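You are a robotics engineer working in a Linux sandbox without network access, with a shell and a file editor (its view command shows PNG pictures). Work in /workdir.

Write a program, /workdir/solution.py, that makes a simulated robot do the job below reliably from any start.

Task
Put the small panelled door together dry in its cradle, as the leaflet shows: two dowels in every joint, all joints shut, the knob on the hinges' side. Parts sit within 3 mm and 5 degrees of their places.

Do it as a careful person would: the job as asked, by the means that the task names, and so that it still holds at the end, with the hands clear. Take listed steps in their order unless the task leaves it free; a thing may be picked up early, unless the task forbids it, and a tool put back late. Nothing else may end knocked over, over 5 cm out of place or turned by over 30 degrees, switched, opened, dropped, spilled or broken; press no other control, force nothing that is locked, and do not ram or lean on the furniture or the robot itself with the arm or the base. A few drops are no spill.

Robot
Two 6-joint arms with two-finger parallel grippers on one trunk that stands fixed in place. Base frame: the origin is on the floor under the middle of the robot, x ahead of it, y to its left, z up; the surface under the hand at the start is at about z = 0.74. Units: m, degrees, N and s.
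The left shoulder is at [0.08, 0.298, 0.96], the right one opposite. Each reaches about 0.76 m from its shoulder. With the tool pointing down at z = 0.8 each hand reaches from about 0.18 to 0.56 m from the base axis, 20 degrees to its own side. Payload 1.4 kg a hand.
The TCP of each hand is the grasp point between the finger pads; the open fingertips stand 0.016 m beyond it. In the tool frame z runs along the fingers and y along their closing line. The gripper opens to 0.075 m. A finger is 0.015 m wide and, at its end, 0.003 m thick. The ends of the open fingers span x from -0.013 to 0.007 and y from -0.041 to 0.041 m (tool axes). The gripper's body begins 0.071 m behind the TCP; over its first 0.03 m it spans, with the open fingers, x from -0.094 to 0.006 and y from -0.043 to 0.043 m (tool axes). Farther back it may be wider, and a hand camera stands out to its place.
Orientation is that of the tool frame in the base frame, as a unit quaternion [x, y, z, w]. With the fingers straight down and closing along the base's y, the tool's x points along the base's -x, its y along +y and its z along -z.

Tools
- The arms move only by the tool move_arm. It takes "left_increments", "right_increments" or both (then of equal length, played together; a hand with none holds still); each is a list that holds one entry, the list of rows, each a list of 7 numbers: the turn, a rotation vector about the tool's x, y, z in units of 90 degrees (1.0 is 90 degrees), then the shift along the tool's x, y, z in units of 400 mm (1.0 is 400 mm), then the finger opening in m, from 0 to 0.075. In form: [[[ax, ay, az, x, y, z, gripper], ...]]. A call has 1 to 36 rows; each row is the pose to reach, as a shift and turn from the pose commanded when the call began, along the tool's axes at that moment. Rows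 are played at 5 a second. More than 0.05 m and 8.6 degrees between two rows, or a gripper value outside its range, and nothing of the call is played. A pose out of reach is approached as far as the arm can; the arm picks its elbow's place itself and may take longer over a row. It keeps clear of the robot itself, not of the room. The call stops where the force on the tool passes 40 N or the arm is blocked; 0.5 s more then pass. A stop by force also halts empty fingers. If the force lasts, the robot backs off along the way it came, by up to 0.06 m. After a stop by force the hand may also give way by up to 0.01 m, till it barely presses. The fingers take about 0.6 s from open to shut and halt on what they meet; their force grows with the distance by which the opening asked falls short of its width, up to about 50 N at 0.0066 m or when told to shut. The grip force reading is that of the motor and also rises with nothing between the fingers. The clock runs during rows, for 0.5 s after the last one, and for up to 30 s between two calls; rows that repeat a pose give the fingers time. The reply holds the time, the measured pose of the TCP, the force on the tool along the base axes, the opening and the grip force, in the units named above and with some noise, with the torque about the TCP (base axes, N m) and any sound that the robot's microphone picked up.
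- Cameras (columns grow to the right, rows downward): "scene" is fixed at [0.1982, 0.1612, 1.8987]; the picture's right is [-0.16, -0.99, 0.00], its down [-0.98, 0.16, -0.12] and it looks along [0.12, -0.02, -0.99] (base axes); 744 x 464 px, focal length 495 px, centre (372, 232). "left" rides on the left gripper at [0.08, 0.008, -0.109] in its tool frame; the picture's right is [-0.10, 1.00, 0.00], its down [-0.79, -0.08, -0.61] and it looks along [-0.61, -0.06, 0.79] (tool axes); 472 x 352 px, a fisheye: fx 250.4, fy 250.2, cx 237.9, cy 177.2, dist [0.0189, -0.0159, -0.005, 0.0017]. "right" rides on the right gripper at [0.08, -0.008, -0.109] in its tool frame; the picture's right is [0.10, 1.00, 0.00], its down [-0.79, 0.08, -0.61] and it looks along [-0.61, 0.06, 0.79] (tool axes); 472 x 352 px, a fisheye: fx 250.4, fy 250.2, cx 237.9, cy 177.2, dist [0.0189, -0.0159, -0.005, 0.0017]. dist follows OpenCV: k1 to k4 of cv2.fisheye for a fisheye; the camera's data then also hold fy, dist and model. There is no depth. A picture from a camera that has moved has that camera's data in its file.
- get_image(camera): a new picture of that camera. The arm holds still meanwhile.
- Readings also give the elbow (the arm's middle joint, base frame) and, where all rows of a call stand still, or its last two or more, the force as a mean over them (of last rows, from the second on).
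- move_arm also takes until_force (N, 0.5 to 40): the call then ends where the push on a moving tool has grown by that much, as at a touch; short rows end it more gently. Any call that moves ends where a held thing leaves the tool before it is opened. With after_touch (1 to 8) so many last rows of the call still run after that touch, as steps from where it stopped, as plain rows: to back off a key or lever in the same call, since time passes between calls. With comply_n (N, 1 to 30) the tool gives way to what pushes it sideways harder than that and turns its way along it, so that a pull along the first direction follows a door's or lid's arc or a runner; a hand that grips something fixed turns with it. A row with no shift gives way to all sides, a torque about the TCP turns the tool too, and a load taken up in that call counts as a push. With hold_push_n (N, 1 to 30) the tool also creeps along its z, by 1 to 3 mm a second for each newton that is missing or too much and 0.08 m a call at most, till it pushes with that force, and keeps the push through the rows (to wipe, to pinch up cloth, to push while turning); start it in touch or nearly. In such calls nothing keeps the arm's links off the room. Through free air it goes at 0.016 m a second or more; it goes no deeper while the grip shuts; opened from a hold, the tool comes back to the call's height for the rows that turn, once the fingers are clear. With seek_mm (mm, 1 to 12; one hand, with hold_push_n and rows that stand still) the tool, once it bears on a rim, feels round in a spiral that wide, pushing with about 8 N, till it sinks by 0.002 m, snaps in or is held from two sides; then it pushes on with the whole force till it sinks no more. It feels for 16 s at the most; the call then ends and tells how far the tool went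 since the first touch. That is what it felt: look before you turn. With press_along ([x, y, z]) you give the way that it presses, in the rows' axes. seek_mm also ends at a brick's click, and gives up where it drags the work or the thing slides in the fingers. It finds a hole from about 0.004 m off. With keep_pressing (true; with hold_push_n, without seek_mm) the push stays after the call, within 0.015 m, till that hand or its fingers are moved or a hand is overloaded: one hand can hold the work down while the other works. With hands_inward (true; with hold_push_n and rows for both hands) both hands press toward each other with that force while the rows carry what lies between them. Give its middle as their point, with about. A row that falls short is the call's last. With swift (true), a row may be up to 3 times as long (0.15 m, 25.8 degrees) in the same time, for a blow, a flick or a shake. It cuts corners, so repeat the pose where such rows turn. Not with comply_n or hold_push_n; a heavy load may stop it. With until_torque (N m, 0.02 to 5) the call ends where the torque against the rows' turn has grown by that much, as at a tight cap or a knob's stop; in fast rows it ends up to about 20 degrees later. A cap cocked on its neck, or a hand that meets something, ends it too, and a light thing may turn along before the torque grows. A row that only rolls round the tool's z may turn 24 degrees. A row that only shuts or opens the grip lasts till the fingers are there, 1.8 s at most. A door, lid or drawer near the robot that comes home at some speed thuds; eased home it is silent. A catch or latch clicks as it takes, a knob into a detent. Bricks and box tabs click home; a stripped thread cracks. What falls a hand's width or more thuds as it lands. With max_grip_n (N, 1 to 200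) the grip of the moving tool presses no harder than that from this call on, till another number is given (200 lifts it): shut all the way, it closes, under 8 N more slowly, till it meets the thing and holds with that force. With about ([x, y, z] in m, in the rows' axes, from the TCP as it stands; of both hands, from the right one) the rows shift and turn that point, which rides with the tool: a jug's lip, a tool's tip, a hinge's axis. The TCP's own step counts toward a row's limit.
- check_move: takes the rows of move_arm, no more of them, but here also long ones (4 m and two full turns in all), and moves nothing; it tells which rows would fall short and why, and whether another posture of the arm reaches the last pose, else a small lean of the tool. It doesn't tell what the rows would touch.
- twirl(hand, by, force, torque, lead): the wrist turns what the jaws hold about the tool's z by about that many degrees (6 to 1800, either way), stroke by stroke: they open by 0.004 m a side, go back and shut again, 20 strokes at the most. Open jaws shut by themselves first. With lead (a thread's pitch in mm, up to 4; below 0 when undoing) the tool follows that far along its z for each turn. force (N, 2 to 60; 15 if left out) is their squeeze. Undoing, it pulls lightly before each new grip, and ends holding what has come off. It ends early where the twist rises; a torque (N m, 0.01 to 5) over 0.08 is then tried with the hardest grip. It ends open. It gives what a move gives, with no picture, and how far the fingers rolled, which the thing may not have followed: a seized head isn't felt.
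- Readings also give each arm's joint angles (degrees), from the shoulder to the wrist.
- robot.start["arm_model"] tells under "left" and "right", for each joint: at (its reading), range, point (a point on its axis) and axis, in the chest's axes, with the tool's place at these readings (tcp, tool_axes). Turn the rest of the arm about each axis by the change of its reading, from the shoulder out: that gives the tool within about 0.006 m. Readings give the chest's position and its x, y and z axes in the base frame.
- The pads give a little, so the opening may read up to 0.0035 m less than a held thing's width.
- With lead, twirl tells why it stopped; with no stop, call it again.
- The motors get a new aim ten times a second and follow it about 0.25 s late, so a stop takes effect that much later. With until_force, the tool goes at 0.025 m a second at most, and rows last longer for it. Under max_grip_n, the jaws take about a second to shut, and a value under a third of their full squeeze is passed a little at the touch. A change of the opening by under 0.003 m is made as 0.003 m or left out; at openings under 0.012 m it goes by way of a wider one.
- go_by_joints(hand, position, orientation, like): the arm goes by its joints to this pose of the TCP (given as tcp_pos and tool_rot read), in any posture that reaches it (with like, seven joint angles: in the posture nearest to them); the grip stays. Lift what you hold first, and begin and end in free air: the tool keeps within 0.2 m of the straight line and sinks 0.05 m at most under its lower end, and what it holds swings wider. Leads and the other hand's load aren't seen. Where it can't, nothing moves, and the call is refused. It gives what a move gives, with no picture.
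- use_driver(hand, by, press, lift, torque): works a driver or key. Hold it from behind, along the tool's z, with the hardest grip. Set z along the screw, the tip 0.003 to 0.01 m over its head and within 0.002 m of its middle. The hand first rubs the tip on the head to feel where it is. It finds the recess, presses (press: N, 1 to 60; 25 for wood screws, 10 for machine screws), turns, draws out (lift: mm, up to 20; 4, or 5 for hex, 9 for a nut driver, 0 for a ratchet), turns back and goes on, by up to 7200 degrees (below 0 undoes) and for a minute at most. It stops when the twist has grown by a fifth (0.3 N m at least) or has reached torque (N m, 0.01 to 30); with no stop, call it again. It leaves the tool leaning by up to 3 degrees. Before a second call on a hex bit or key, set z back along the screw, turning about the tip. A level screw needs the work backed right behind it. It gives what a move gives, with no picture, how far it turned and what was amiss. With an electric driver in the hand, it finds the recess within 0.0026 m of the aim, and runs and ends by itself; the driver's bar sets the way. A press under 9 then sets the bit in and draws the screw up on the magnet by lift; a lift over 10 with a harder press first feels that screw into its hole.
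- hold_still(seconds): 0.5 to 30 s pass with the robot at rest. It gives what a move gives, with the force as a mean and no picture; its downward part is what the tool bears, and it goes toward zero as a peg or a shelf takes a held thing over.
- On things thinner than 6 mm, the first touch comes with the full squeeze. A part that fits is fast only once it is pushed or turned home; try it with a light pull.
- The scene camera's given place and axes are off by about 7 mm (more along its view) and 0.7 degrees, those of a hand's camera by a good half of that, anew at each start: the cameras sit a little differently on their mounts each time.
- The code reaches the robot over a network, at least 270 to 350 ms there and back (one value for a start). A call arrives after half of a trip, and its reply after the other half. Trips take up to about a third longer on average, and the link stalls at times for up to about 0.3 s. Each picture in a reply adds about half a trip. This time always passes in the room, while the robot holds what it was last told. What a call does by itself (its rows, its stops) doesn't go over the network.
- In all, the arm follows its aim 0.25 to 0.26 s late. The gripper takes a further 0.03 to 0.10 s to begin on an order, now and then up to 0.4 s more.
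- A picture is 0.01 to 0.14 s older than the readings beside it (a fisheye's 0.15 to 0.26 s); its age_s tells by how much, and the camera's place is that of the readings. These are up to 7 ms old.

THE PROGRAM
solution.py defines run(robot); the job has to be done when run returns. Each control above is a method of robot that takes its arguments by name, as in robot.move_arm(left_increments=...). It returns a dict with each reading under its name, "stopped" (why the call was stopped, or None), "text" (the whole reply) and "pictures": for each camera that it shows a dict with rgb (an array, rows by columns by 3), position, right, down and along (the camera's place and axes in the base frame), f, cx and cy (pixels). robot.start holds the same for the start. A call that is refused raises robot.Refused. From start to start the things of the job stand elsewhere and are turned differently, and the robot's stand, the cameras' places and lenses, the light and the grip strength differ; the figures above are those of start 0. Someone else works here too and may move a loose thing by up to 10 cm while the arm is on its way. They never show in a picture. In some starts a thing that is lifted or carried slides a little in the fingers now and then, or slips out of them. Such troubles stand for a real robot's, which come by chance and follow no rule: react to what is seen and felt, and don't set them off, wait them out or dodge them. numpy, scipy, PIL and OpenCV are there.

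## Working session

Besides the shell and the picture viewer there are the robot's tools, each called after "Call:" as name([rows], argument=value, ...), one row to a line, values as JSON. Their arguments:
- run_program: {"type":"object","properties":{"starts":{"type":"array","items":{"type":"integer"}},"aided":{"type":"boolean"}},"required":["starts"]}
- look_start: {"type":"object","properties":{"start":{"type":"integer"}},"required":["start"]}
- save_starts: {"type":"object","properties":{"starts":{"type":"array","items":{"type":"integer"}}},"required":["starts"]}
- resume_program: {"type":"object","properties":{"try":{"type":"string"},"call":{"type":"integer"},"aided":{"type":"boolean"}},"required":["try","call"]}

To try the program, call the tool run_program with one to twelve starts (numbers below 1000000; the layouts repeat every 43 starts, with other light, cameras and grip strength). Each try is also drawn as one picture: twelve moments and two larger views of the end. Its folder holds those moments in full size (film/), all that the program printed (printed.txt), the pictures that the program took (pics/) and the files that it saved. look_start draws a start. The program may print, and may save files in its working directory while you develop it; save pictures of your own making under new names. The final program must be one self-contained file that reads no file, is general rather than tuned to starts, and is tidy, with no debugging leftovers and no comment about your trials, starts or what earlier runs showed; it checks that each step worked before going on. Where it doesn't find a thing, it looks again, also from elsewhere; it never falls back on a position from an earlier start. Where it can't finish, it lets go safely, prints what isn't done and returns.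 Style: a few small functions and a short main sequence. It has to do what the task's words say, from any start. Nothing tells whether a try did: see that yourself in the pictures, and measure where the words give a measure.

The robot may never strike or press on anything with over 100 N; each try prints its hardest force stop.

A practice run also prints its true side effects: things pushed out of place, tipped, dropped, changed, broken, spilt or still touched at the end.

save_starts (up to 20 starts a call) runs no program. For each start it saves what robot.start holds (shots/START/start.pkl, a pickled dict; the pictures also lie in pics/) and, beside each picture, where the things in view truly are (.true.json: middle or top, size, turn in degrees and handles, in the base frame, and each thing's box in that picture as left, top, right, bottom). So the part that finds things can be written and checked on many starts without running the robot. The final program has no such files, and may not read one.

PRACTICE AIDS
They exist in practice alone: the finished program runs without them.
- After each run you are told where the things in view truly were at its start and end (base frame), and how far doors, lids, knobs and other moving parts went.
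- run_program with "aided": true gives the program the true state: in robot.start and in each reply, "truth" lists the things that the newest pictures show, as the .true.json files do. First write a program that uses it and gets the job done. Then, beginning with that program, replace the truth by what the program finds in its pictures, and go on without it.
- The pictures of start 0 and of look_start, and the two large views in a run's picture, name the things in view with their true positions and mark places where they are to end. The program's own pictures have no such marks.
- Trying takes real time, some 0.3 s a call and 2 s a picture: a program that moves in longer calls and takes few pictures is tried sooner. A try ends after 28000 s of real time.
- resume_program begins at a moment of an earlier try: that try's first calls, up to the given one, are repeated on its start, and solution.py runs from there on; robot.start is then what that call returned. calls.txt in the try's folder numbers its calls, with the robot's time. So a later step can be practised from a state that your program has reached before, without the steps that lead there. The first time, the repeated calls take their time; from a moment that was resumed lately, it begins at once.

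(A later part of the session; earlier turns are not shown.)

```bash
cd /workdir && cat src/g_work.py
```

```text
# ---------------------------------------------------------------- the work

SWAYS = {'dowel': (0, 0, 5), 'rail': (2.5, 0, 0), 'stile': (2, 0, 0)}
# Where else a part is tried when it does not go in: mm along the camera's sight and across it.
DOUBTS = [(0, 0), (0, 0), (-1.5, 0), (-1, 1.2), (-1, -1.2), (1.5, 0), (-3, 0), (1, 1.2), (1, -1.2), (3, 0)]
# The same for a panel that has stuck at its first corner, or at its second: x and y in mm, and a turn in degrees.
PANEL_DOUBTS = [[(0, 0, 0), (-1.3, 0, 0), (1.3, 0, 0), (0, -1.5, 0)], [(0, 1, 0), (0, 0.5, 1), (0, 0.5, -1), (0, 0, 0)]]


def sways(move):
    """The turns by which a part is rocked while it is pushed in."""
    return np.outer((0.6, 1, 0.6, -0.6, -1, -0.6) * 2, SWAYS[move.goal.family]) * DEG


class Job:
    """The two hands, the door as far as it is built, and the things that are still loose."""

    def __init__(self, robot):
        self.hands, self.busy = [Hand(robot, side) for side in ('left', 'right')], None
        self.door, self.loose, self.trunk, self.surveys, self.stale = list(CRADLE), [], None, 0, False
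        self.steps = [LOWER_DOWELS, RAILS, PANELS, UPPER_DOWELS, [in_door('knob stile', 0, 177.5)]]

    @property
    def things(self):
        left = self.hands[0]
        return [*self.door, *self.loose, self.trunk or Thing('trunk', left.base @ inv(left.foot))]

    def missing(self):
        """For each step that is not done, the places that are still empty."""
        steps = [[goal for goal in step if all(length(goal.at - t.at) > 8 * MM for t in self.door)] for step in self.steps]
        return [step for step in steps if step]

    # ------------------------------------------------------------ moving and looking

    def ceiling(self):
        """The height at which the hands pass over the loose things."""
        return 25 * MM + max(t.points()[:, 2].max() for t in [CRADLE[1], *self.loose] if t.kind != 'leaflet')

    def go(self, hand, T, height=None, opening=None):
        """Brings a hand to a pose over the tops of things, once the other is out of the way."""
        if self.busy not in (None, hand):
            self.park()
        self.busy = hand
        if hand.adrift:
            hand.regain_aim()
        opening = hand.opening if opening is None else opening
        up, across, down = route(hand, T, Surroundings(self.things), height or self.ceiling(), opening)
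        hand.travel(up, 0.025)
        hand.opening = opening
        hand.travel(across)
        hand.travel(down, 0.025)

    def park(self):
        if self.busy:
            self.go(self.busy, self.busy.tool_at(self.busy.parked()), HEADROOM)
            self.busy = None

    def watch_from(self, hand, T, opening):
        """Brings a hand to rest at a pose, or as far above it as things demand."""
        around = Surroundings(self.things)
        while min(around.gap(hand.gripper(hand.tool_at(q := hand.near(T)), opening)), around.arm_gap(hand, q)) < 20 * MM:
            T = shifted(T, 15 * MM * UP)
        self.go(hand, T, HEADROOM, opening)
        hand.play_rows([hand.aim])

    def scene(self, view, hand):
        """All things, with what the hand holds."""
        return self.things + hand.body(view.gripper.T)[1:] * bool(hand.load)

    def picture(self, hand):
        """A picture from where a hand is; it is noted if two in a row show that a loose thing has gone."""
        for _ in range(2):
            view = hand.picture()
            if self.stale or not any(view.misses(thing, self.scene(view, hand)) for thing in self.loose):
                return view
            log('  GONE', REC.count, [(t.kind, t.at / MM) for t in self.loose if view.misses(t, self.scene(view, hand))]); snap('gone', view, self.loose)  # DEV
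            hand.play_rows([hand.aim])
        self.stale = True
        return view

    def door_picture(self, hand):
        """A picture that is placed by the door's edges, and what leads from true poses to those the arm reckons."""
        for needed in (0.55, 0.55, 0.35):
            view = self.picture(hand)
            reckoned = view.T
            fit = locate(view, self.door, self.scene(view, hand), spread(3, 3, 3, 0.5, 0.5, 0.5),
                         [(8, 6, 4, 3, 2, 1.5), (3, 3, 2, 1.5)])
            log('  locate', offset(reckoned @ inv(hand.camera), view.gripper.T) / UNIT, round(fit.support, 2), fit.samples)  # DEV
            if fit.support > needed:
                return view, reckoned @ inv(view.T)
            snap('lost', view, self.door)  # DEV
            hand.play_rows([hand.aim])
        raise Trouble('the door does not show as it should')

    def survey(self):
        """Each hand looks round the bench and so learns where it stands; then the loose things are noted."""
        views, random = [], np.random.default_rng(self.surveys)
        self.park()
        for hand in self.hands:
            hand.go_by_joints(hand.parked())
        for hand in self.hands:
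            if views and not self.surveys:
                hand.stands_beside(self.hands[0])
            own = []
            for k, (target, angles) in enumerate(LOOKOUTS[hand.side]):
                elsewhere = random.uniform(-1, 1, 5) * (40, 40, 15, 5, 5) * bool(self.surveys)
                with suppress(NoWay):
                    T = lookout(hand, target + elsewhere[:2], angles + elsewhere[2:])
                    self.watch_from(hand, T, 0.075 if k in (0, 3, 7) else 0.02)
                    own.append(hand.picture())
                    hand.learn(own[-1], self.door)
            hand.review(own, self.door)
            log(hand.side, len(own), len(hand.sightings), hand.base[:3, 3] / MM, hand.model[6:12] / DEG)  # DEV
            views += own
        for view in views: snap('survey', view, [])  # DEV
        self.loose = take_stock(views, self.door, self.loose)
        self.trunk = self.trunk or find_trunk(views, self.hands, self.door + self.loose)
        self.surveys, self.stale = self.surveys + 1, False
        compare(self)  # DEV

    # ------------------------------------------------------------ taking things

    def sight_thing(self, move):
        """Looks at a thing from just above it; returns the tool pose, as the arm reckons it, at which to grip."""
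        hand, thing, others = move.hand, move.thing, [t for t in self.things if t is not move.thing]
        around, leaning = Surroundings(others), 5 if 0.12 < abs(thing.T[2, 2]) < 0.992 else 0.3
        opening = max(move.grip.width + move.grip.slack + np.array([22, 16, 10]) * MM, key=lambda opening: (
            min(5 * MM, *(around.gripper_gap(hand, shifted(move.start, z * UP), opening, -1) for z in (0, 0.035))), opening))
        rise = thing.points()[:, 2].max() + 18 * MM - hand.lowest(move.start)
        self.go(hand, shifted(move.start, rise * UP), opening=opening)
        for needed in (0.6, 0.55 if thing.family in ('rail', 'stile') else 0.25):
            view = self.picture(hand)
            fit = align([thing], [view], others, spread(4, 4, 0.7, leaning, leaning, 4), pose(p=thing.at), (9, 6, 4, 3, 2, 1.5))
            snap('hover', view, [Thing(thing.kind, fit.move @ thing.T)]); log('  hover', offset(thing.T, fit.move @ thing.T) / UNIT, round(fit.support, 2), fit.samples)  # DEV
            if not self.stale and (fit.support > needed or fit.samples < 15):
                correction = shifted(fit.move, farther_than_it_looks(thing, view))
                thing.T = correction @ thing.T
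                self.check_grooves(thing, view)
                return correction @ move.start
            hand.play_rows([hand.aim])
        raise Trouble(f'things round the {thing.kind} are not where they were')

    def check_grooves(self, thing, view):
        """Makes sure from close by that a rail is the one it was taken for, and is turned as it seemed."""
        if any(thing.shades):
            kind, T = thing.kind, thing.T
            note_grooves(thing, [view], self.things)
            name_rails([t for t in self.loose if t.family == 'rail'], self.door)
            log('  shades', thing.kind, thing.shades * 100)  # DEV
            if thing.kind != kind or thing.T is not T:
                raise Trouble('the grooves of a rail are not where they seemed')

    def pick(self, move):
        hand, thing, start = move.hand, move.thing, self.sight_thing(move)
        opening = hand.opening
        hand.lower(start)
        hand.set_opening(0)
        log('  shut', round(hand.gap / MM, 1), offset(start, hand.tool) / UNIT)  # DEV
        if not -3.5 * MM < hand.gap - move.grip.width < 2 * MM:
            hand.set_opening(opening)
            raise Trouble(f'the fingers missed the {thing.kind}')
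        self.loose.remove(thing)
        view = hand.picture()
        hand.load = Thing(thing.kind, inv(start) @ thing.T @ move.grip.tipping)
        hand.load.T[:3, 3] = (inv(hand.tool) @ start @ hand.load.T)[:3, 3] * (1, 0, 1) + hand.load.at * (0, 1, 0)
        self.check_load(hand, view, spread(1, 0.5, 0.5, 0.5, 0.5, 0.5), np.inf)

    def check_load(self, hand, view, sigma, margin):
        """Notes how the thing sits in the fingers. It is taken to have slid if that fits the view better by a margin."""
        held, pivot = hand.body(view.gripper.T)[1], levelled(view.gripper.T)
        fit = align([held], [view], self.things, sigma, pivot, (3, 2, 1.5))
        log('  load', untwist(inv(pivot) @ fit.move @ pivot) / UNIT, round(fit.support, 2), fit.samples)  # DEV
        if fit.support + margin < 1:
            slide = search(view, view.open_edges(held, self.things), pivot, np.diag(spread(0.7, 0, 6, 0, 2.5, 0))[::2])
            slid = align([held], [view], self.things, spread(0.5, 0.5, 5, 0.4, 1.5, 0.4), pivot, move=slide)
            if slid.support > max(fit.support + margin, 0.45): log('  SLID', untwist(inv(pivot) @ slid.move @ pivot) / UNIT, round(slid.support, 2))  # DEV
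            fit = slid if slid.support > max(fit.support + margin, 0.45) else fit
        hand.load.T = inv(view.gripper.T) @ fit.move @ held.T
        snap('load', view, hand.body(view.gripper.T)[1:])  # DEV
        return fit.support

    def inspect(self, hand, T):
        """Stops beside a pose where bare table shows behind the load's tip, and looks whether the load has slid."""
        around, T = Surroundings(self.things), shifted(T, max(0, self.ceiling() - hand.lowest(T)) * UP)

        def clutter(T):
            tip, eye = carry(T, hand.tip), carry(T, hand.camera[:3, 3])
            behind = tip + (tip - eye) * tip[2] / (eye - tip)[2]
            return (min(map(around.gap, hand.body(T))) < 12 * MM or hand.within_reach(T, tip, 20)[0] is None,
                    sum(around.hides(behind + np.array([x, y, 1]) * MM, tip) for x in (-12, 12) for y in (-25, 0, 25)))

        self.go(hand, min((shifted(T, (x * MM, y * MM, 0)) for x in (-70, -95, -120, 0) for y in (0, -40, 40)), key=clutter))
        view = self.picture(hand)
        if self.check_load(hand, view, spread(0.5, 0.5, 0.8, 0.4, 1, 0.4), 0.02) < 0.25:
            raise Trouble(f'the {hand.load.kind} does not sit in the fingers as it should')

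    # ------------------------------------------------------------ putting things in

    def seated(self, move):
        """The tool pose next to the planned one at which its load lies on the goal."""
        poses = move.goal.T @ SYMMETRIES[move.goal.kind] @ inv(move.hand.load.T)
        return poses[np.argmax((poses[:, :3, :3] * move.end[:3, :3]).sum((1, 2)))]

    def sight_goal(self, move, mouth):
        """The tool pose, as the arm reckons it, at which its load would be home, by what shows round a point."""
        hand = move.hand
        view, reckoning = self.door_picture(hand)
        self.check_load(hand, view, spread(0.3, 0.3, 0.3, 0.2, 0.2, 0.2), 0.12)
        sigma = spread(1.5, 1.5, 0.1, 0.1, 0.1, 0.3)
        seat = align(self.door[1:], [view], self.scene(view, hand), sigma, pose(p=mouth), radius=0.05)
        snap('goal', view, self.door + self.scene(view, hand)[-1:])  # DEV
        log('  seat', (carry(seat.move, mouth) - mouth) / MM, round(seat.support, 2), seat.samples)  # DEV
        return reckoning @ seat.move @ self.seated(move)

    def bring_over(self, move, tip, entry):
        """Brings a point of the load over where it goes in. The entry leads from the load's home to that place."""
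        for visit in (self.inspect, self.go):
            home = self.seated(move)
            move.hand.tip = carry(inv(home), tip)
            visit(move.hand, shifted(entry @ home, 25 * MM * UP))

    def line_up(self, move, tip, entry):
        """Comes down until that point is about to go in; returns the tool pose for the load's home."""
        hand = move.hand
        for heights in ((19, 14, 10, 7), (5, 3.5, 2)):
            home = self.sight_goal(move, carry(entry, tip))
            hand.tip = carry(inv(self.seated(move)), tip)
            hand.steer(entry @ home, [height for height in heights if height < hand.above(entry @ home) / MM + 2])
        return home

    def start_in(self, move):
        """Sets the load on where it goes in, until a light push sinks it; returns the tool pose for its home.

        It may still drop in as the push ends, so it is lifted too little to pull the door apart.
        """
        hand, way, across = move.hand, WAY_IN[move.goal.family], move.end[:3, 1]
        for attempt, doubt in enumerate(DOUBTS):
            doubt = MM * np.array(doubt) @ [np.cross(across, UP), across]
            if attempt % 5 == 0 or hand.adrift:
                self.bring_over(move, move.goal.foot(), pose(p=way * UP))
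            home = shifted(self.line_up(move, move.goal.foot(), pose(p=way * UP + doubt)), doubt)
            hand.steer(shifted(home, way * UP), (0.5, -1.5, -4))
            if self.sinks(move, home):
                return home
            if move.goal.kind == 'dowel':
                self.note_touch(move, home)
            if hand.press(home, 0) < way and self.sinks(move, home):
                return home
            hand.relax()
            hand.travel([hand.near(shifted(home, (way + 16 * MM) * UP))], 8 * MM)
        raise Trouble(f'the {move.goal.kind} does not go in')

    @staticmethod
    def sinks(move, home):
        """Does the load go in under a moderate push?"""
        hand, way = move.hand, WAY_IN[move.goal.family]
        touch = hand.press(home, 7)
        if touch < way - 6 * MM:
            return True
        if move.goal.kind == 'dowel':
            return touch < way + 2.5 * MM and hand.press(home, 13, sways(move)) < max(touch - 2.5 * MM, way - 6 * MM)
        return any(hand.press(home, force, sways(move)) < way - 3 * MM for force in (13, 16, 19))

    def note_touch(self, move, home):
        """A dowel stands beside its hole. That tells how far from the camera it is held, which pictures show poorly."""
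        hand = move.hand
        hand.press(home, 3)
        view = self.door_picture(hand)[0]
        tip = carry(view.gripper.T, hand.tip)
        sight = (tip - view.eye) / length(tip - view.eye)
        slide = np.clip((move.goal.at[2] - tip[2]) * sight[2] / (sight[2] ** 2 + 0.05), -4 * MM, 4 * MM)
        log('  touch', (tip - move.goal.at) / MM, round(sight[2], 2), round(slide / MM, 1))  # DEV
        hand.load.T = shifted(hand.load.T, slide * sight @ view.gripper.T[:3, :3])

    def push_home(self, move, home):
        """Pushes ever harder, rocking the load, until it sinks no more."""
        hand, left, firm = move.hand, move.hand.above(home), 13 if move.goal.kind == 'dowel' else 10
        for force in (firm + 3, firm + 6, firm + 9, 25, 25, 25):
            was, left = left, hand.press(home, force, sways(move))
            if left < (force - firm) / 2 * MM and was - left < MM:
                break
        hand.press(home, 0)

    @staticmethod
    def panel_pose(move, depth, doubt=(0, 0, 0)):
        """Leads from a panel's home to where the lower corner that the camera sees is so many mm in; gives that corner.

        The panel goes in rolled and leaning, this corner first, and is righted farther down.
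        """
        side, askew = np.sign(move.end[1, 0]), np.interp(depth, (11, 26), (1, 0))
        corner = move.goal.foot() + (0, side * 43 * MM, 0)
        x, y, yaw = askew * np.add(doubt, (-0.7, np.interp(depth, (2.5, 4.5), (-2.2, 0.4)), 0))
        tilted = turned(np.eye(4), corner, np.array([-6 * side * askew, -3 * askew, side * yaw]) * DEG)
        return shifted(tilted, np.array([x, side * y, -depth]) * MM + WAY_IN['panel'] * UP), corner

    def feed_panel(self, move, home, depths, doubt=(0, 0, 0)):
        """Feeds a panel down its grooves through depths in mm, as far as the grip allows. Did it keep up?

        Where the arm has to lean the panel, it draws the door's top along by the play that the cradle leaves.
        """
        hand = move.hand
        for depth in sorted({min(depth, 121 - move.grip.short / MM) for depth in depths}):
            stage = self.panel_pose(move, depth, doubt)[0] @ home
            lean = min(hand.within_reach(stage, carry(stage, hand.tip))[1], np.interp(depth, (7, 13), (0, 3.5)))
            stage = shifted(stage, (-lean * DEG * (RAIL_TOP - depth) * MM, 0, 0))
            hand.steer(stage, [0])
            log('  feed', depth, (carry(hand.tool, hand.tip) - carry(stage, hand.tip)) / MM, offset(stage, hand.tool)[3:] / DEG, lean)  # DEV
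            if hand.above(stage) > (5 + max(depth - 8, 0) / 5) * MM:
                return False
        return True

    def start_panel(self, move):
        """Brings a panel well into its grooves; returns the tool pose for its home."""
        doubt, doubts = (0, 0, 0), [cycle(row) for row in PANEL_DOUBTS]
        for _ in range(6):
            entry, corner = self.panel_pose(move, 0, doubt)
            self.bring_over(move, corner, entry)
            home = self.line_up(move, corner, entry)
            if self.feed_panel(move, home, (0, 2, 3.5, 4.5, 5.5, 6.5, 8, 10, 12, 14, 19, 26, 35, 45, 57, 70, 85, 102), doubt):
                return home
            depths = np.arange(WAY_IN['panel'] - move.hand.above(home), -25 * MM, -8 * MM) / MM
            move.hand.glide([self.panel_pose(move, depth, doubt)[0] @ home for depth in depths], 4 * MM)
            doubt = next(doubts[int(depths[0] > 3)])
        raise Trouble('the panel does not go in')

    def let_go(self, move):
        """Opens the fingers as far as there is room."""
        hand, around = move.hand, Surroundings(self.things)
        hand.load, hand.tip = None, np.zeros(3)
        openings = np.maximum(move.grip.width + np.array([18, 12, 6]) * MM, 13 * MM)
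        hand.set_opening(max(openings, key=lambda o: (min(around.gap(hand.gripper(opening=o), -1), 3 * MM), o)))

    def drive_home(self, move, home):
        """Brings a part that has gone in all the way home and lets it go."""
        try:
            self.feed_panel(move, home, (109, 115, 121)) if move.goal.kind == 'panel' else self.push_home(move, home)
        finally:
            move.hand.relax()
            self.let_go(move)
            self.door.append(move.goal)

    def set_down(self, move):
        """Lowers the load on to the table or back into its holder. Where it lands early it is tried a little aside."""
        hand, home, way = move.hand, self.seated(move), WAY_OUT[move.goal.family]
        hand.tip = carry(inv(home), move.goal.foot())
        self.go(hand, shifted(home, (way + 20 * MM) * UP))
        for doubt in (0, 1.5, -1.5, 0):
            T = shifted(home, doubt * MM * move.goal.T[:3, 0] - 2 * MM * UP)
            hand.steer(T, way / MM + np.array([14, 8, 2, -2]))
            with suppress(Trouble):
                hand.lower(T)
                break
        rest = Thing(move.goal.kind, shifted(move.goal.T, (carry(hand.tool, hand.tip) - move.goal.foot()) * (1, 1, 0)))
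        log('  set down', doubt, offset(home, hand.tool) / UNIT)  # DEV
        self.let_go(move)
        self.loose.append(rest)

    def put_back(self, move):
        """Empties a hand: where the load was or at a free place, and failing that on what is under it."""
        hand = move.hand
        for _ in range(3):
            with suppress(*SETBACKS):
                hand.relax()
                if hand.load:
                    self.set_down(Planner(self.hands, self.things).aside(move))
        if hand.load:
            with suppress(Trouble):
                hand.lower(shifted(hand.tool, -hand.lowest(hand.tool) * UP))
            self.let_go(move)

    def carry_out(self, move):
        """Makes a move. What does not get there is put back, and the pose at which it failed is shunned."""
        log(describe(move, sum(self.steps, [])))  # DEV
        try:
            self.pick(move)
            if not any(move.goal in step for step in self.steps):
                self.inspect(move.hand, shifted(move.end, 30 * MM * UP))
                return self.set_down(move)
            self.drive_home(move, self.start_panel(move) if move.goal.kind == 'panel' else self.start_in(move))
        except SETBACKS:
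            log('  trouble in a move:', sys.exc_info()[1])  # DEV
            if not self.stale:
                move.hand.shunned.append(move.end if move.hand.load else move.start)
            self.put_back(move)
            raise

    # ------------------------------------------------------------ the steps

    def build(self, goals):
        """Fills the empty places of one step."""
        for _ in range(2 * len(goals) + 8):
            if self.stale:
                self.survey()
            self.carry_out(next_move(self.hands, self.things, self.loose, goals))
            checkpoint(self)  # DEV
            if not (goals := [goal for goal in goals if goal not in self.door]):
                return
        raise Trouble(f'no {goals[0].family} gets to its place')

    def check_door(self):
        """Looks at the door from the side. Parts that stand proud are pushed home, those that are gone struck off."""
        if self.door == CRADLE:
            return
        for _ in range(4):
            hand, views = min(self.hands, key=lambda hand: abs(hand.base[1, 3])), []
            top = max(part.points()[:, 2].max() for part in self.door)
            for y in (-70 * MM, 70 * MM):
                self.watch_from(hand, pose(pointing(0, 15 * DEG), (-45 * MM, y, top + 45 * MM)), 0.075)
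                views.append(self.door_picture(hand)[0])
            seen = {part: seen_in_door(part, views, self.things) for part in self.door[2 if self.missing() else -1:]}
            for view in views: snap('door', view, self.door)  # DEV
            if not all(seen.values()):
                self.door = [part for part in self.door if seen.get(part, True)]
                raise Trouble('a part has come out of the door')
            proud = [part for part in seen
                     if (seen[part].points() - part.points())[:, 2].max() > (4 if part.kind == 'panel' else 2) * MM]
            if not proud:
                return
            for part in proud:
                self.press_again(part, seen[part])
        raise Trouble(f'the {proud[0].kind} does not go home')

    def press_again(self, goal, part):
        """Takes hold of a part that stands proud, a slanting stile near its high end, and pushes it home."""
        grips, high = GRIPS[part.family], np.clip(5 * part.T[2, 1], -0.1, 0.1)
        if part.family == 'stile' and abs(high) > 0.05:
            grips = [replace(grip, T=shifted(grip.T, (0, high - grip.T[1, 3], 0))) for grip in grips]
        self.door.remove(goal)
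        self.loose.append(part)
        try:
            move = Planner(self.hands, self.things).in_place(part, grips, goal)
            if move.hand is None:
                raise NoWay(f'no hand gets at the {part.kind}')
            log('AGAIN', describe(move, [goal]))  # DEV
            self.pick(move)
        except Trouble:
            self.loose.remove(part)
            self.door.append(goal)
            raise
        home = self.seated(move)
        move.hand.tip = carry(inv(home), goal.foot() + (0, high * (part.family == 'stile'), 0))
        self.drive_home(move, shifted(home, (move.hand.tool - home)[:3, 3] * (1, 1, 0)))


def work(job, patience=6):
    """Goes through the leaflet's steps; after a trouble it looks round anew, so many times a part. Did it finish?"""
    troubles = []
    while troubles.count(len(job.door)) < patience:
        try:
            job.survey()
            checkpoint(job)  # DEV
            job.check_door()
            while job.missing():
                job.build(job.missing()[0])
                job.check_door()
            return True
        except SETBACKS as trouble:
            log('TROUBLE', trouble, '@', REC.count, '' if isinstance(trouble, Trouble) else traceback.format_exc())  # DEV
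            print(f'Trouble: {trouble}.')
            troubles.append(len(job.door))
    return False


def run(robot):
    job = Job(robot)
    finished = work(job)
    with suppress(*SETBACKS):
        job.park()
    left_out = ', '.join(goal.kind for step in job.missing() for goal in step)
    print('The door is together.' if finished else f'Not done: {left_out or "shutting the last joints"}.')
```

```bash
cd /workdir && cat src/c_hand.py
```

```text
# ---------------------------------------------------------------- a hand

# The model of an arm: foot (6), joint zeros (6), bending per N m (6), play (6), camera on its mount (6).
MODEL_GUESS = np.r_[0, 0, 0, 0, -0.8, 0, np.zeros(6), 0.05, 0.03, 0.05, 0.62, 0.75, 0.35, -0.12, 0, 0, 0, -0.03, 0, np.zeros(6)] * DEG
MODEL_SPREAD = np.r_[spread(60, 90, 3, 0.3, 0.5, 2), np.array([0.01, 2, 2, 2, 3, 1.5]) * DEG,
                     np.array([0.001, 0.05, 0.08, 0.3, 0.3, 0.1, 0.05, 0.02, 0.02, 0.03, 0.06, 0.06]) * DEG,
                     spread(4, 4, 9, 0.5, 0.5, 0.5)]
BENCH_GUESS = pose(p=(0.47, 0.08, 0.74))
JOINT_SCATTER = np.array([0.06, 0.03, 0.04, 0.07, 0.12, 0.15]) * DEG
PLAY = 0.14 * DEG
STIFFNESS = np.array([80, 80, 80, 10, 10, 10])
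DESCENT_BIAS = np.array([0, 0.4, 0, 0, 0, 0]) * DEG
FLEX = np.array([0.05, 0.05, 0.07, 0.4, 0.6, 0.35]) * DEG
LASTING_PUSH = 8


class Hand:
    """An arm with its gripper and camera. Its readings are turned into true poses by a model fitted to pictures."""

    def __init__(self, robot, side):
        self.robot, self.side, self.sign = robot, side, 1 if side == 'left' else -1
        self.foot = pose(p=(0.06, 0.3 * self.sign, 0.96))
        self.stand, self.spread = inv(BENCH_GUESS) @ self.foot, MODEL_SPREAD
        self.mount = pose(rz(self.sign * 5.65 * DEG)) @ CAMERA_MOUNT
        self.model, self.sightings, self.finger_fits = MODEL_GUESS, {}, []
        self.opening, self.lag, self.strain, self.q = 0.075, np.zeros(6), np.zeros(6), None
        self.load, self.tip, self.bias, self.adrift, self.shunned = None, np.zeros(3), DESCENT_BIAS, False, []
        self.read(robot.start)
        self.aim = self.q

    def read(self, reply):
        R = Rotation.from_quat(reply[f'{self.side}_tool_rot']).as_matrix()
        self.stands_at(pose(R, reply[f'{self.side}_tcp_pos']))
        self.reply, self.gap = reply, reply[f'{self.side}_opening']
        self.force = np.array(reply.get(f'{self.side}_mean force', reply[f'{self.side}_wrist_force']))

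    def stands_at(self, reading):
        q = inverse(inv(self.foot) @ reading)
        if self.q is not None:
            self.lag = np.clip(self.lag + (q - self.q) / PLAY, -1, 1)
        self.q = q

    @staticmethod
    def bend(model, torques, lag):
        """True joint angles less the read ones."""
        return model[6:12] + model[12:18] * torques + model[18:24] * lag

    @property
    def base(self):
        return self.stand @ twist(self.model[:6])

    @property
    def camera(self):
        return self.mount @ twist(self.model[24:])

    def tool_at(self, q):
        return self.base @ forward(q + self.bend(self.model, weight_torques(q), self.lag) + FLEX * self.strain)

    @property
    def tool(self):
        return self.tool_at(self.q)

    def joints_for(self, T):
        """The readings at which the tool truly has this pose."""
        q = inverse(inv(self.base) @ T)
        return q - self.bend(self.model, weight_torques(q), self.lag) - FLEX * self.strain

    def within_reach(self, T, pivot, most=50):
        """The readings for a pose that leans about a pivot as little as the arm needs, and that lean in degrees."""
        axis = np.cross(pivot - self.base[:3, 3], UP)
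        for lean in sorted(np.arange(-most, most + 0.1, 0.5), key=abs):
            q = self.joints_for(turned(T, pivot, axis / length(axis) * lean * DEG))
            if room(q) > 1.5 * DEG:
                return q, abs(lean)
        return None, np.inf

    def near(self, T):
        """The readings for a pose, leaning about the tip of what it holds if need be."""
        q, _ = self.within_reach(T, carry(T, self.tip))
        if q is None:
            raise NoWay(f'the {self.side} arm does not reach there')
        return q

    def gripper(self, T=None, opening=None):
        opening = self.gap if opening is None else opening
        return Thing('gripper', self.tool if T is None else T, round(opening / MM))

    def body(self, T, opening=None):
        """The gripper with the tool at a pose, and what it holds or else how it is at another opening."""
        return [self.gripper(T), Thing(self.load.kind, T @ self.load.T) if self.load else self.gripper(T, opening)]

    def lowest(self, T):
        return min(part.points()[:, 2].min() for part in self.body(T))

    def call(self, control, **arguments):
        """Uses a control of the robot. After a stop it is not known where the motors aim: the hand is adrift."""
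        try:
            self.read(getattr(self.robot, control)(**arguments))
        except self.robot.Refused as refusal:
            raise Trouble(f'the robot refused a move: {refusal}') from None
        if self.load and self.opening == 0 and self.gap < 2 * MM:
            kind, self.load, self.tip = self.load.kind, None, np.zeros(3)
            self.give_up_aim()
            raise Trouble(f'the {kind} has slipped from the fingers')
        if self.reply['stopped']:
            self.give_up_aim()
            raise Stopped(f"the {self.side} arm was stopped: {self.reply['stopped']}")

    def give_up_aim(self):
        self.aim, self.strain, self.adrift = self.q, np.zeros(6), True

    def regain_aim(self):
        """Rises into free air and sets the aim anew."""
        self.travel([self.near(shifted(self.tool, z * MM * UP)) for z in (20, 40, 60, 80)], 0.025)
        self.go_by_joints(self.aim)

    def play_rows(self, aims, step=0.048):
        """Moves through these joint angles, one row each, or more where they lie over a step apart."""
        joints, turn = [self.aim], min(step / 0.15, 8.4 * DEG)
        for aim in aims:
            way = offset(forward(joints[-1]), forward(aim))
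            joints += list(np.linspace(joints[-1], aim, 2 + int(max(length(way[:3]) / step, length(way[3:]) / turn)))[1:])
        for first in range(1, len(joints), 36):
            back = inv(forward(self.aim))
            rows = [untwist(back @ forward(q)) for q in joints[first:first + 36]]
            rows = [[*map(float, row[3:] / (90 * DEG)), *map(float, row[:3] / 0.4), float(self.opening)] for row in rows]
            self.call('move_arm', **{f'{self.side}_increments': [rows]})
            self.aim = joints[first:first + 36][-1]
        if not (self.strain.any() or self.adrift) and length(forward(self.aim)[:3, 3] - forward(self.q)[:3, 3]) > 45 * MM:
            self.give_up_aim()
            raise Stopped(f'the {self.side} arm does not follow')

    def travel(self, waypoints, step=0.04, rest=1):
        """Moves by the joints through the waypoints, in rows of at most step that ease in and out."""
        path, self.bias = [self.aim], DESCENT_BIAS
        if not waypoints:
            return
        for q in waypoints:
            path += list(np.linspace(path[-1], q, 5)[1:])
        poses = [forward(q) for q in path]
        moves = np.array([offset(a, b) for a, b in zip(poses, poses[1:])])
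        need = np.r_[0, np.cumsum(np.maximum(length(moves[:, :3]) / step, length(moves[:, 3:]) / (8 * DEG)) + 1e-6)]
        share = np.linspace(0, 1, int(1.3 * need[-1]) + 2)[1:]
        share -= 0.29 * np.sin(2 * np.pi * share) / (2 * np.pi)
        joints = np.array([np.interp(share * need[-1], need, column) for column in np.array(path).T]).T
        self.play_rows(list(joints) + [path[-1]] * rest)

    def glide(self, poses, step=8 * MM):
        """Moves slowly through poses that lie close together."""
        self.play_rows([self.near(T) + self.bias for T in [*poses, poses[-1]]], step)

    def steer(self, T, heights):
        """Comes down through heights in mm over a pose, and corrects the aim each time for sag and friction."""
        for height in heights:
            q = self.near(shifted(T, height * MM * UP))
            self.glide([shifted(T, height * MM * UP)])
            self.bias = self.bias + 0.5 * (q - self.q)
            log('      steer', height, (carry(self.tool, self.tip) - carry(self.tool_at(q), self.tip)) / MM, (self.q - q) / DEG)  # DEV
            if length((self.tool - self.tool_at(q))[:2, 3]) > 12 * MM:
                raise NoWay(f'the {self.side} arm strays from its way')

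    def lower(self, T):
        """Comes down to a pose in ever smaller steps."""
        top = self.above(T) / MM
        for height in (max(top - 8, 8), *np.arange(top - 14, 11, -12), 8, 4, 1.5, 0, -0.5, -1):
            if self.above(T) > (max(height, 0) + 0.8) * MM:
                self.steer(T, [height])
            if self.above(T) > (height + 8) * MM:
                raise Trouble('the fingers have landed on something')

    def relax(self):
        """Stops pushing."""
        if self.strain.any():
            self.strain = np.zeros(6)
            self.play_rows(list(np.linspace(self.aim, self.q, 6)[1:]))

    def pushing(self, T, force, sway=0 * UP):
        """The aim at which the tool, turned about its tip by a sway, pushes this tip down with a force at a pose.

        The joints are soft, so each is aimed as far ahead as its share of the push bends it.
        """
        T = shifted(T, -0.04 * MM * force * UP)
        tip = carry(T, self.tip)
        self.strain = force * (np.array([UP, np.cross(tip - T[:3, 3], UP)]) @ self.base[:3, :3]).ravel() @ jacobian(self.q)
        return self.near(turned(T, tip, sway)) - self.strain / STIFFNESS

    def press(self, T, force, sways=()):
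        """Pushes down over a pose, rocking by the sways, and eases a hard push; returns how far above it the tip then is."""
        def ramp(a, b):
            return [*np.linspace(a, b, 3 + int(abs(b - a).max() / (3 * DEG)))[1:], b]

        if self.adrift:
            return self.above(T)
        level = shifted(T, self.above(T) * UP)
        full, *rocking = [self.pushing(level, force, sway) for sway in (0 * UP, *sways)]
        with suppress(Stopped):
            self.play_rows([*ramp(self.aim, full), *rocking, full, *ramp(full, self.pushing(level, min(force, LASTING_PUSH)))])
        log('  press', force, len(sways), (carry(self.tool, self.tip) - carry(T, self.tip)) / MM, offset(T, self.tool)[3:] / DEG, self.force)  # DEV
        if force and length((carry(self.tool, self.tip) - carry(T, self.tip))[:2]) > 11 * MM:
            raise Trouble(f'the {self.load.kind} has strayed from its place')
        return self.above(T)

    def above(self, T):
        """How much higher the tip is than it would be at a pose."""
        return (carry(self.tool, self.tip) - carry(T, self.tip))[2]

    def go_by_joints(self, q):
        T = self.foot @ forward(q)
        self.call('go_by_joints', hand=self.side, position=T[:3, 3].tolist(),
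                  orientation=Rotation.from_matrix(T[:3, :3]).as_quat().tolist())
        self.aim, self.adrift = q, False

    def parked(self):
        return inverse(pose(pointing(self.sign * 60 * DEG, 0), (0.08, 0.19 * self.sign, 0.04)))

    def set_opening(self, opening):
        self.opening = float(opening)
        self.play_rows([self.aim] * 2)

    def picture(self):
        picture = self.robot.get_image(camera=self.side)['pictures'][self.side]
        self.stands_at(camera_pose(picture) @ inv(self.mount))
        view = View(picture, self.tool @ self.camera, self.gripper())
        view.stance = (*self.q, *weight_torques(self.q), *self.lag)
        return view

    def stands_beside(self, other):
        """Takes the bench's place over from the other arm."""
        self.stand = shifted(self.stand, other.model[:3] * (1, 1, 0))
        self.spread = np.r_[15 * MM, 15 * MM, MODEL_SPREAD[2:]]

    def predict(self, model, stance):
        """The poses of tool and camera that a model tells for the joints' readings, torques and lag."""
        q, torques, lag = np.reshape(stance, (3, 6))
        tool = self.stand @ twist(model[:6]) @ forward(q + self.bend(model, torques, lag))
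        return tool, tool @ self.mount @ twist(model[24:])

    def expect(self, view):
        view.gripper.T, view.T = self.predict(self.model, view.stance)

    def fit_fingers(self, view):
        """Notes where the fingers show, which tells how the camera sits on its mount."""
        self.expect(view)
        fingers = Thing('gripper', view.gripper.T, view.gripper.opening)
        if not self.finger_fits:
            edges = fingers.shape.edges
            rim = 1.5 * MM * np.outer(np.sign(edges[:, 1] * edges[:, 0]), (0, 1, 0))
            outside, inside = (carry(fingers.T, edges[:, :3] + side * rim) for side in (1, -1))
            light = cv2.GaussianBlur(np.log(view.rgb.max(-1).astype(np.float32) + 10), (0, 0), 1)
            shifts = product(range(-12, 13, 2), range(-12, 13, 2), range(-27, 28, 3))
            poses = np.array([view.T @ pose(p=np.array(shift) * MM) for shift in shifts])
            lit = [sample(light, view.project(p, poses)).mean(1) for p in (outside, inside)]
            fingers.T = view.T @ inv(poses[np.argmax(lit[0] - lit[1])]) @ fingers.T
        fit = align([fingers], [view], [], spread(5, 5, 9, 0.4, 0.4, 0.4), view.T)
        if fit.support > 0.65:
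            self.finger_fits.append((inv(fit.move @ fingers.T) @ view.T, np.linalg.cholesky(fit.information / 4 + np.eye(6)).T))

    def sight(self, view, door):
        """Looks for the cradle in a view, as widely as the model is in doubt, and keeps what shows for the model."""
        self.expect(view)
        scatter = np.kron(np.eye(2), self.base[:3, :3]) @ jacobian(view.stance[:6])
        scatter[:3] += np.cross(scatter[3:].T, view.eye - view.gripper.at).T
        scatter = np.kron(np.eye(2), view.T[:3, :3].T) @ scatter * JOINT_SCATTER
        doubt = [100 * untwist(inv(view.T) @ self.predict(self.model + row / 100, view.stance)[1]) for row in self.doubts]
        doubt = np.vstack([doubt, scatter.T])
        sigma = length(doubt.T)
        unsure = length(sigma[3:]) > 1 * DEG
        edges = np.vstack([view.open_edges(thing, door) for thing in CRADLE])
        if len(edges) < (250 if unsure else 30):
            return
        if unsure:
            view.move(inv(search(view, edges, view.T, np.linalg.cholesky(doubt.T @ doubt).T)) @ view.T)
        fit = locate(view, CRADLE, door, np.minimum(2 * sigma, spread(15, 15, 15, 3, 3, 3)), [(4, 3, 3, 2, 1.5)])
        log('  sight', sigma / UNIT, round(fit.support, 2), fit.samples)  # DEV
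        if fit.support < (0.72 if unsure else 0.6):
            return self.expect(view)
        scatter = 2 * np.linalg.inv(fit.information + np.eye(6)) + scatter @ scatter.T
        self.sightings[view.stance] = view.T, np.linalg.inv(np.linalg.cholesky(scatter))

    def refit(self):
        def misfit(model):
            parts = [weight @ untwist(inv(T) @ self.predict(model, stance)[1])
                     for stance, (T, weight) in self.sightings.items()]
            parts += [weight @ untwist(inv(T) @ self.mount @ twist(model[24:])) for T, weight in self.finger_fits]
            parts = [part / (1 + part @ part / 20) ** 0.25 for part in parts]
            return np.concatenate([*parts, (model - MODEL_GUESS) / self.spread])
        fit = least_squares(misfit, self.model, x_scale=MODEL_SPREAD, max_nfev=10)
        self.model = fit.x
        self.doubts = np.linalg.inv(np.linalg.cholesky(fit.jac.T @ fit.jac))

    def learn(self, view, door):
        """Fits the model anew, also to where the fingers and the cradle show in this view."""
        self.fit_fingers(view)
        self.refit()
        self.sight(view, door)
        self.refit()

    def review(self, views, door):
        """Goes over the views once more with the model as it now is."""
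        for view in views:
            self.sight(view, door)
        self.refit()
        if len(self.sightings) < 3 or not self.finger_fits:
            raise Trouble(f'the {self.side} camera does not show the cradle well enough')
        for view in views:
            self.sight(view, door)
```

```bash
cd /workdir && cat src/f_plan.py
```

```text
# ---------------------------------------------------------------- planning

def in_door(kind, y, z, T=np.eye(4)):
    return Thing(kind, shifted(T, np.array([0, y, z]) * MM))


LOWER_DOWELS, UPPER_DOWELS = ([in_door('dowel', y, z) for y in HOLES] for z in (STILE_TOP, RAIL_TOP))
RAILS = [in_door('end rail', -125, 100), in_door('middle rail', 0, 100), in_door('end rail', 125, 100, HALF_TURN)]
PANELS = [in_door('panel', y, 99) for y in (-62.5, 62.5)]


class Surroundings:
    """The table and things that a hand has to keep clear of."""

    def __init__(self, things):
        self.parts = [(t.points(), t.solids()) for t in things]
        self.bounds = np.array([(points.min(0), points.max(0)) for points, _ in self.parts])

    def near(self, points, margin):
        near = (points.min(0) - margin < self.bounds[:, 1]) & (self.bounds[:, 0] < points.max(0) + margin)
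        return [self.parts[k] for k in np.flatnonzero(near.all(1))]

    def gap(self, thing, table=-1.5 * MM):
        points, solids = thing.points(), thing.solids()
        gaps = [points[:, 2].min() - table, 30 * MM]
        for their_points, their_solids in self.near(points, 30 * MM):
            gaps += [distance(their_solids, points).min(), distance(solids, their_points).min()]
        return min(gaps)

    def gripper_gap(self, hand, T, opening, table=-1.5 * MM):
        """The gap to the gripper at a pose, also as the robot reads it: it keeps that pose off its own trunk."""
        gap = self.gap(hand.gripper(T, opening), table)
        if (T[:3, 3] - hand.base[:3, 3])[0] < 0.25:
            gap = min(gap, TRUNK.gap(hand.gripper(hand.foot @ forward(hand.joints_for(T)), opening), -1) - 2 * MM)
        return gap

    def arm_gap(self, hand, q):
        """The gap to the wrist and the forearm."""
        _, _, elbow, wrist, centre, _ = carry(hand.base, links(q)[1])
        points = np.vstack([np.linspace(centre, wrist, 3), np.linspace(wrist, elbow, 7)])
        return min([30 * MM] + [distance(solids, points).min() - 42 * MM for _, solids in self.near(points, 70 * MM)])

    def hides(self, point, eye):
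        return any(hidden(eye, point[None], solids, 0)[0] for _, solids in self.near(np.array([point, eye]), 0))


TRUNK = Surroundings([Thing('trunk', np.eye(4))])


@dataclass(eq=False)
class Grip:
    """The tool's pose in a thing's frame, the thing's width, how unhandy that is, and how short of home it lets go.

    A slanting grip needs slack between the open fingers, and gives the thing a tipping as they shut.
    """
    T: np.ndarray
    width: float
    cost: float
    short: float = 0.0
    slack: float = 0.0
    tipping: np.ndarray = field(default_factory=pose)


def make_grip(point, yaw, pitch, width, cost, pad=(0, 0, 0)):
    """The grip that lays a point of the pads on a point of the thing, in mm and degrees."""
    R = pointing(yaw * DEG, pitch * DEG)
    return Grip(pose(R, (point - R @ pad) * MM), width * MM, cost)


def panel_grips():
    """Grips for a panel, the better if its lower corner shows. One that would meet the rails lets it slide the last bit."""
    rails = Surroundings(RAILS)
    for pitch, y, depth in product(range(-40, 41, 8), range(-24, 25, 12), (15, 30, 42, 55)):
        grip = make_grip((0, y, 60 - depth), 90, pitch, 5, abs(pitch - 8) / 30 + depth / 30 + abs(y) / 40)
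        _, down, along = carry(inv(grip.T @ CAMERA_MOUNT), (0, -43 * MM, -60 * MM))
        grip.cost += max(0, np.arctan2(-down, along) / DEG - 36) / 2
        if distance(gripper_shape(5).solids[6:] @ inv(grip.T), SHAPES['panel'].points).min() > 1.5 * MM:
            for short in (0, 10, 18, 26, 34):
                if rails.gap(Thing('gripper', shifted(PANELS[0].T @ grip.T, short * MM * UP), 13)) > 2.5 * MM:
                    yield replace(grip, cost=grip.cost + (2 + short / 15) * bool(short), short=short * MM)
                    break


def stile_grips():
    """Grips for the knob stile in which the camera sees the knob, each as deep as the gripper's body allows."""
    stile = Surroundings([Thing('knob stile', np.eye(4))])
    for side, pitch, y in product((1, -1), (-30, -22, -15, 0, 15, 22, 30, 38), (26, 32, 38, 50)):
        for z in (2, 9, 15):
            grip = make_grip((0, side * y, z), side * 90, pitch, 24, abs(pitch) / 30 + y / 20 + z / 15)
            if stile.gap(Thing('gripper', grip.T, 40), -1) > 3.5 * MM:
                yield grip
                break


def slanting_grip(y, way):
    """A grip for a stile that lies close to something: the fingers tip it away, over its lower edge."""
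    tipping = turned(np.eye(4), np.array([way * 12, 0, -22.5]) * MM, (0, way * 22 * DEG, 0))
    return replace(make_grip((0, y, 16), np.sign(y) * 90, 0, 24, WEAK), slack=23 * MM, tipping=tipping)


# Grips that cost this much serve only to move things about on the table.
WEAK = 8
RAIL_SIDES = ((0, 50), (90, 24), (180, 50), (270, 24))
GRIPS = {
    'dowel': [make_grip((0, 0, 12), 0, p, 10, abs(p - 20) / 15, (0, 0, 9)) for p in (20, 8, 32, 44, -5, -20)]
    + [make_grip((0, 0, 10), 0, 53, 10, 5, (0, 0, 12.5)), make_grip((0, 0, 12), 0, -46, 10, 6, (3.5, 0, 13.5))]
    + [make_grip((0, 0, 16), yaw, p, 10, WEAK, (2, 0, 12.5)) for yaw in (0, 5, 10) for p in range(42, 64, 3)]
    + [make_grip((0, 0, z), 0, p, 10, WEAK, (2, 0, 12.5)) for z in (0, 13) for p in (70, 90, -70)],
    'rail': [make_grip((0, 0, 42), yaw, p, width, abs(p - 15) / 15 + (width < 30), (-3, 0, 0))
             for yaw, width in RAIL_SIDES for p in (15, 0, 28, 40, 52, 64, -15, -46)]
    + [make_grip((0, 0, z), yaw, p, width, WEAK, (x, 0, 8)) for yaw, width in RAIL_SIDES
       for p, x, z in ((90, 0, 0), (64, -3, 42), (70, -3, 42), (0, 5, 44), (0, 11, 44))],
    'panel': list(panel_grips()),
    'stile': [*stile_grips(), *(slanting_grip(y, way) for y in (-26, 26) for way in (1, -1))],
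}
FLIPS = [np.eye(4), pose(ry(np.pi))]
SYMMETRIES = {
    'dowel': np.array([flip @ pose(rz(yaw * DEG)) for flip in FLIPS for yaw in range(0, 360, 15)]),
    'end rail': np.array(FLIPS),
    'middle rail': np.array(FLIPS + [HALF_TURN @ flip for flip in FLIPS]),
    'panel': np.array([np.eye(4), HALF_TURN]),
    'knob stile': np.array([np.eye(4)]),
}
RESTS = {
    'dowel': [resting('dowel', [0]), resting('dowel', range(0, 180, 45), ry(90 * DEG))],
    'rail': [resting('rail', range(0, 360, 45)), resting('rail', range(0, 360, 45), ry(90 * DEG))],
    'panel': [],
    'stile': [resting('knob stile', range(0, 360, 20))],
}


def approach_cost(hand, T, thing, opening, around, way, short):
    """How unhandy it is to bring the gripper straight down from a way above a pose at a thing to short of it."""
    pivot = thing.foot() + way * UP
    top, lean = hand.within_reach(shifted(T, (way + 4 * MM) * UP), pivot, 9 if thing.kind == 'panel' else 3)
    if top is None:
        return np.inf
    gap = around.arm_gap(hand, hand.joints_for(T))
    for height in np.linspace(short, way + 20 * MM, 4):
        gap = min(gap, around.gripper_gap(hand, shifted(T, height * UP), opening))
        if gap < 0.5 * MM:
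            return np.inf
    eye = (hand.tool_at(top) @ hand.camera)[:3, 3]
    blind = sum(around.hides(pivot + 5 * MM * UP, eye - (back, 0, 0)) for back in (0, 18 * MM))
    failures = sum(length(offset(T, other) / spread(25, 25, 25, 20, 20, 20)) < 1 for other in hand.shunned)
    return lean + lean ** 2 / 8 + 8 * MM / gap + 2.5 * blind + 4 * failures


def best_approach(hand, thing, hold, opening, around, way, short=0.0):
    """The cost and pose of the handiest way to bring the tool to a pose in a thing's frame."""
    poses = thing.T @ SYMMETRIES[thing.kind] @ hold
    q = inverse(inv(hand.base) @ poses) - hand.model[6:12]
    costs = 6 * DEG / room(q).clip(1e-6) + (q[:, 4] ** 2 + 0.4 * q[:, 5] ** 2) + 20 * poses[:, 2, 1] ** 2
    costs += ((-45 * DEG - q[:, 2]).clip(0) / (10 * DEG)) ** 2
    costs[(room(q) < 2 * DEG) | (poses[:, 2, 2] > -0.3) | (abs(poses[:, 2, 1]) > 0.4)] = np.inf
    best = np.inf, None
    for k in np.argsort(costs):
        if costs[k] >= best[0]:
            break
        cost = costs[k] + approach_cost(hand, poses[k], thing, opening, around, way, short)
        best = min(best, (cost, poses[k]), key=lambda pair: pair[0])
    return best


@dataclass
class Move:
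    """A hand takes a thing in a grip and brings it to a pose."""
    cost: float = np.inf
    hand: Hand = None
    thing: Thing = None
    grip: Grip = None
    start: np.ndarray = None
    end: np.ndarray = None
    goal: Thing = None


WAY_IN = {'dowel': 20 * MM, 'rail': 20 * MM, 'panel': 116 * MM, 'stile': 20 * MM}
WAY_OUT = {'dowel': 20 * MM, 'rail': 20 * MM, 'panel': 30 * MM, 'stile': 20 * MM}


class Planner:
    """Plans moves among things as they now stand."""

    def __init__(self, hands, things):
        self.hands, self.things = hands, things
        self.around = lru_cache(None)(lambda moved: Surroundings([t for t in things if t is not moved]))
        self.take, self.put = lru_cache(None)(self.take), lru_cache(None)(self.put)

    def take(self, hand, thing, grip):
        return best_approach(hand, thing, grip.tipping @ grip.T, grip.width + grip.slack + 10 * MM, self.around(thing),
                             WAY_OUT[thing.family])

    def put(self, hand, goal, grip):
        return best_approach(hand, goal, grip.T, max(grip.width + 6 * MM, 13 * MM), self.around(None),
                             WAY_IN[goal.family], grip.short)

    def holds(self, grips):
        return product(sorted(grips, key=lambda grip: grip.cost), self.hands)

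    def in_place(self, thing, grips=None, goal=None):
        """The handiest way to take hold of a thing where it is."""
        best = Move()
        for grip, hand in self.holds(grips or GRIPS[thing.family]):
            if grip.cost + 0.5 > best.cost:
                break
            take, start = self.take(hand, thing, grip)
            if grip.cost + take < best.cost:
                best = Move(grip.cost + take, hand, thing, grip, start, start, goal)
        return best

    def direct(self, thing, goal, limit=WEAK):
        """The handiest move of a thing to a goal, in a grip that costs less than a limit."""
        best = Move()
        for grip, hand in self.holds(GRIPS[thing.family]):
            if grip.cost + 1 > min(best.cost, limit):
                break
            take, start = self.take(hand, thing, grip)
            if grip.cost + take < best.cost:
                put, end = self.put(hand, goal, grip)
                if grip.cost + put + take < best.cost:
                    best = Move(grip.cost + put + take, hand, thing, grip, start, end, goal)
        return best

    def free_places(self, thing, rests):
        """The thing as it could rest on the table, beginning with the places that both arms reach best."""
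        chest = self.hands[0].base @ inv(self.hands[0].foot)
        spots = carry(chest, [(x, y, 0.74) for x in np.arange(0.26, 0.52, 0.03) for y in np.arange(-0.48, 0.49, 0.04)])
        for spot, (R, z) in product(sorted(spots, key=lambda spot: length(spot - carry(chest, (0.35, 0, 0.74)))), rests):
            place = Thing(thing.kind, pose(R, (*spot[:2], z)))
            if place.points()[:, 0].min() > -0.24 and self.around(thing).gap(place, -np.inf) > 25 * MM:
                yield place

    def aside(self, move):
        """The move that brings what a hand holds back to where it was, or else to a free place."""
        grip = replace(move.grip, T=inv(move.hand.load.T), short=0)
        for place in [move.thing, *self.free_places(move.thing, sum(RESTS[move.thing.family], []))]:
            cost, end = self.put(move.hand, place, grip)
            if cost < 25:
                return replace(move, end=end, goal=place)
        return replace(move, end=move.start, goal=move.thing)

    def roundabout(self, thing, goals, coming=()):
        """The move to a place on the table from which a thing gets on best, when other things have come."""
        others, best, least = [t for t in self.things if t is not thing], Move(), np.inf
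        now, later = Planner(self.hands, others), Planner(self.hands, [*others, *coming])
        for rests in RESTS[thing.family]:
            for place in islice(self.free_places(thing, rests), 25 * len(rests)):
                move = now.direct(thing, place, least)
                if move.cost < least:
                    onward = min(later.direct(place, goal, min(least - move.cost, WEAK)).cost for goal in goals)
                    onward = min(onward, 40 + min(later.in_place(place).cost, 30))
                    if move.cost + onward < least:
                        best, least = move, move.cost + onward
            if best.hand:
                break
        return best


def next_move(hands, things, loose, goals):
    """The handiest move of a loose part to one of the goals, else towards them.

    Parts that the rails and panels would shut in go first, and dowels of that sort are moved away in time.
    """
    if sum(thing.family == goals[0].family for thing in loose) < len(goals):
        raise Trouble(f'a {goals[0].family} is missing')
    coming = [part for part in RAILS + PANELS if part not in things]
    now, later = Planner(hands, things), Planner(hands, things + coming)
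    urge = {t: min(later.in_place(t).cost, 40) for t in loose if t.family in ('dowel', goals[0].family)}
    if goals == RAILS:
        for dowel in (t for t in urge if t.kind == 'dowel' and urge[t] > now.in_place(t).cost + 6):
            if (move := now.roundabout(dowel, UPPER_DOWELS[::2], coming)).hand:
                return move
    pairs = [(thing, goal) for thing in urge for goal in goals if thing.kind == goal.kind]
    def rank(move):
        if goals[0].kind != 'panel' or move.hand is None:
            return move.cost - 2 * urge.get(move.thing, 0)
        then = Planner(hands, [t for t in things if t is not move.thing] + [move.goal])
        return move.cost + min([99] + [then.direct(t, goal).cost for t, goal in pairs if t != move.thing and goal != move.goal])

    move = min((now.direct(*pair) for pair in pairs), default=Move(), key=rank)
    for thing in sorted(dict(pairs), key=urge.get):
        if move.hand is None:
            move = now.roundabout(thing, [goal for goal in goals if goal.kind == thing.kind])
    if move.hand is None:
        raise NoWay(f'no {goals[0].family} is within reach')
    return move


def route(hand, goal, around, height, opening):
    """Three legs of readings that lead to a pose: straight up, across at a height or over what is higher, and down."""
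    def gap(q):
        return min(around.arm_gap(hand, q), *map(around.gap, hand.body(hand.tool_at(q), opening)))

    def rise(T, margin):
        """How far a pose must rise to be clear."""
        lift = max(0, height - hand.lowest(T))
        while gap(q := hand.near(shifted(T, lift * UP))) < margin or hand.lowest(hand.tool_at(q)) < height - 3 * MM:
            lift += 10 * MM
        return lift

    def climb(T, lift):
        return [hand.near(shifted(T, z * UP)) for z in np.linspace(0, lift, 2 + int(lift / (20 * MM)))]

    ends, ways = (hand.tool, goal), []
    lifts = np.array([rise(T, 12 * MM) for T in ends])
    first, last = (hand.near(shifted(T, lift * UP)) for T, lift in zip(ends, lifts))
    shares = np.linspace(0, 1, 4 + int(abs(last - first).max() / (4 * DEG)))
    for inward in (0, 0.06, 0.12, 0.18):
        with suppress(NoWay):
            poses = [shifted(hand.tool_at(first + share * (last - first)), (-inward * np.sin(np.pi * share), 0, 0))
                     for share in shares]
            more = np.r_[0, [rise(T, 29 * MM if abs(last - first).max() > 8 * DEG else 10 * MM) for T in poses[1:-1]], 0]
            more = ndimage.maximum_filter1d(more, 3)
            across = np.array([hand.near(shifted(T, lift * UP)) for T, lift in zip(poses, more)])
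            least = min(map(gap, np.vstack([across, (across[1:] + across[:-1]) / 2])))
            log('    route', inward, lifts / MM, more / MM, 'least %.0f' % (least / MM))  # DEV
            radii = [length(forward(q)[:2, 3]) for q in across]
            if least > 8 * MM and min(radii) > min(0.135, radii[0], radii[-1]) - 5 * MM:
                ways.append((more.max() + inward / 2, more[[0, -1]] + lifts, across))
                if more.max() < 35 * MM:
                    break
    if not ways:
        raise NoWay(f'the {hand.side} hand has no free way')
    _, lifts, across = min(ways, key=lambda way: way[0])
    up, down = (climb(T, lift) if lift > MM else [] for T, lift in zip(ends, lifts))
    return up[1:], list(across[1:]), down[-2::-1]
```

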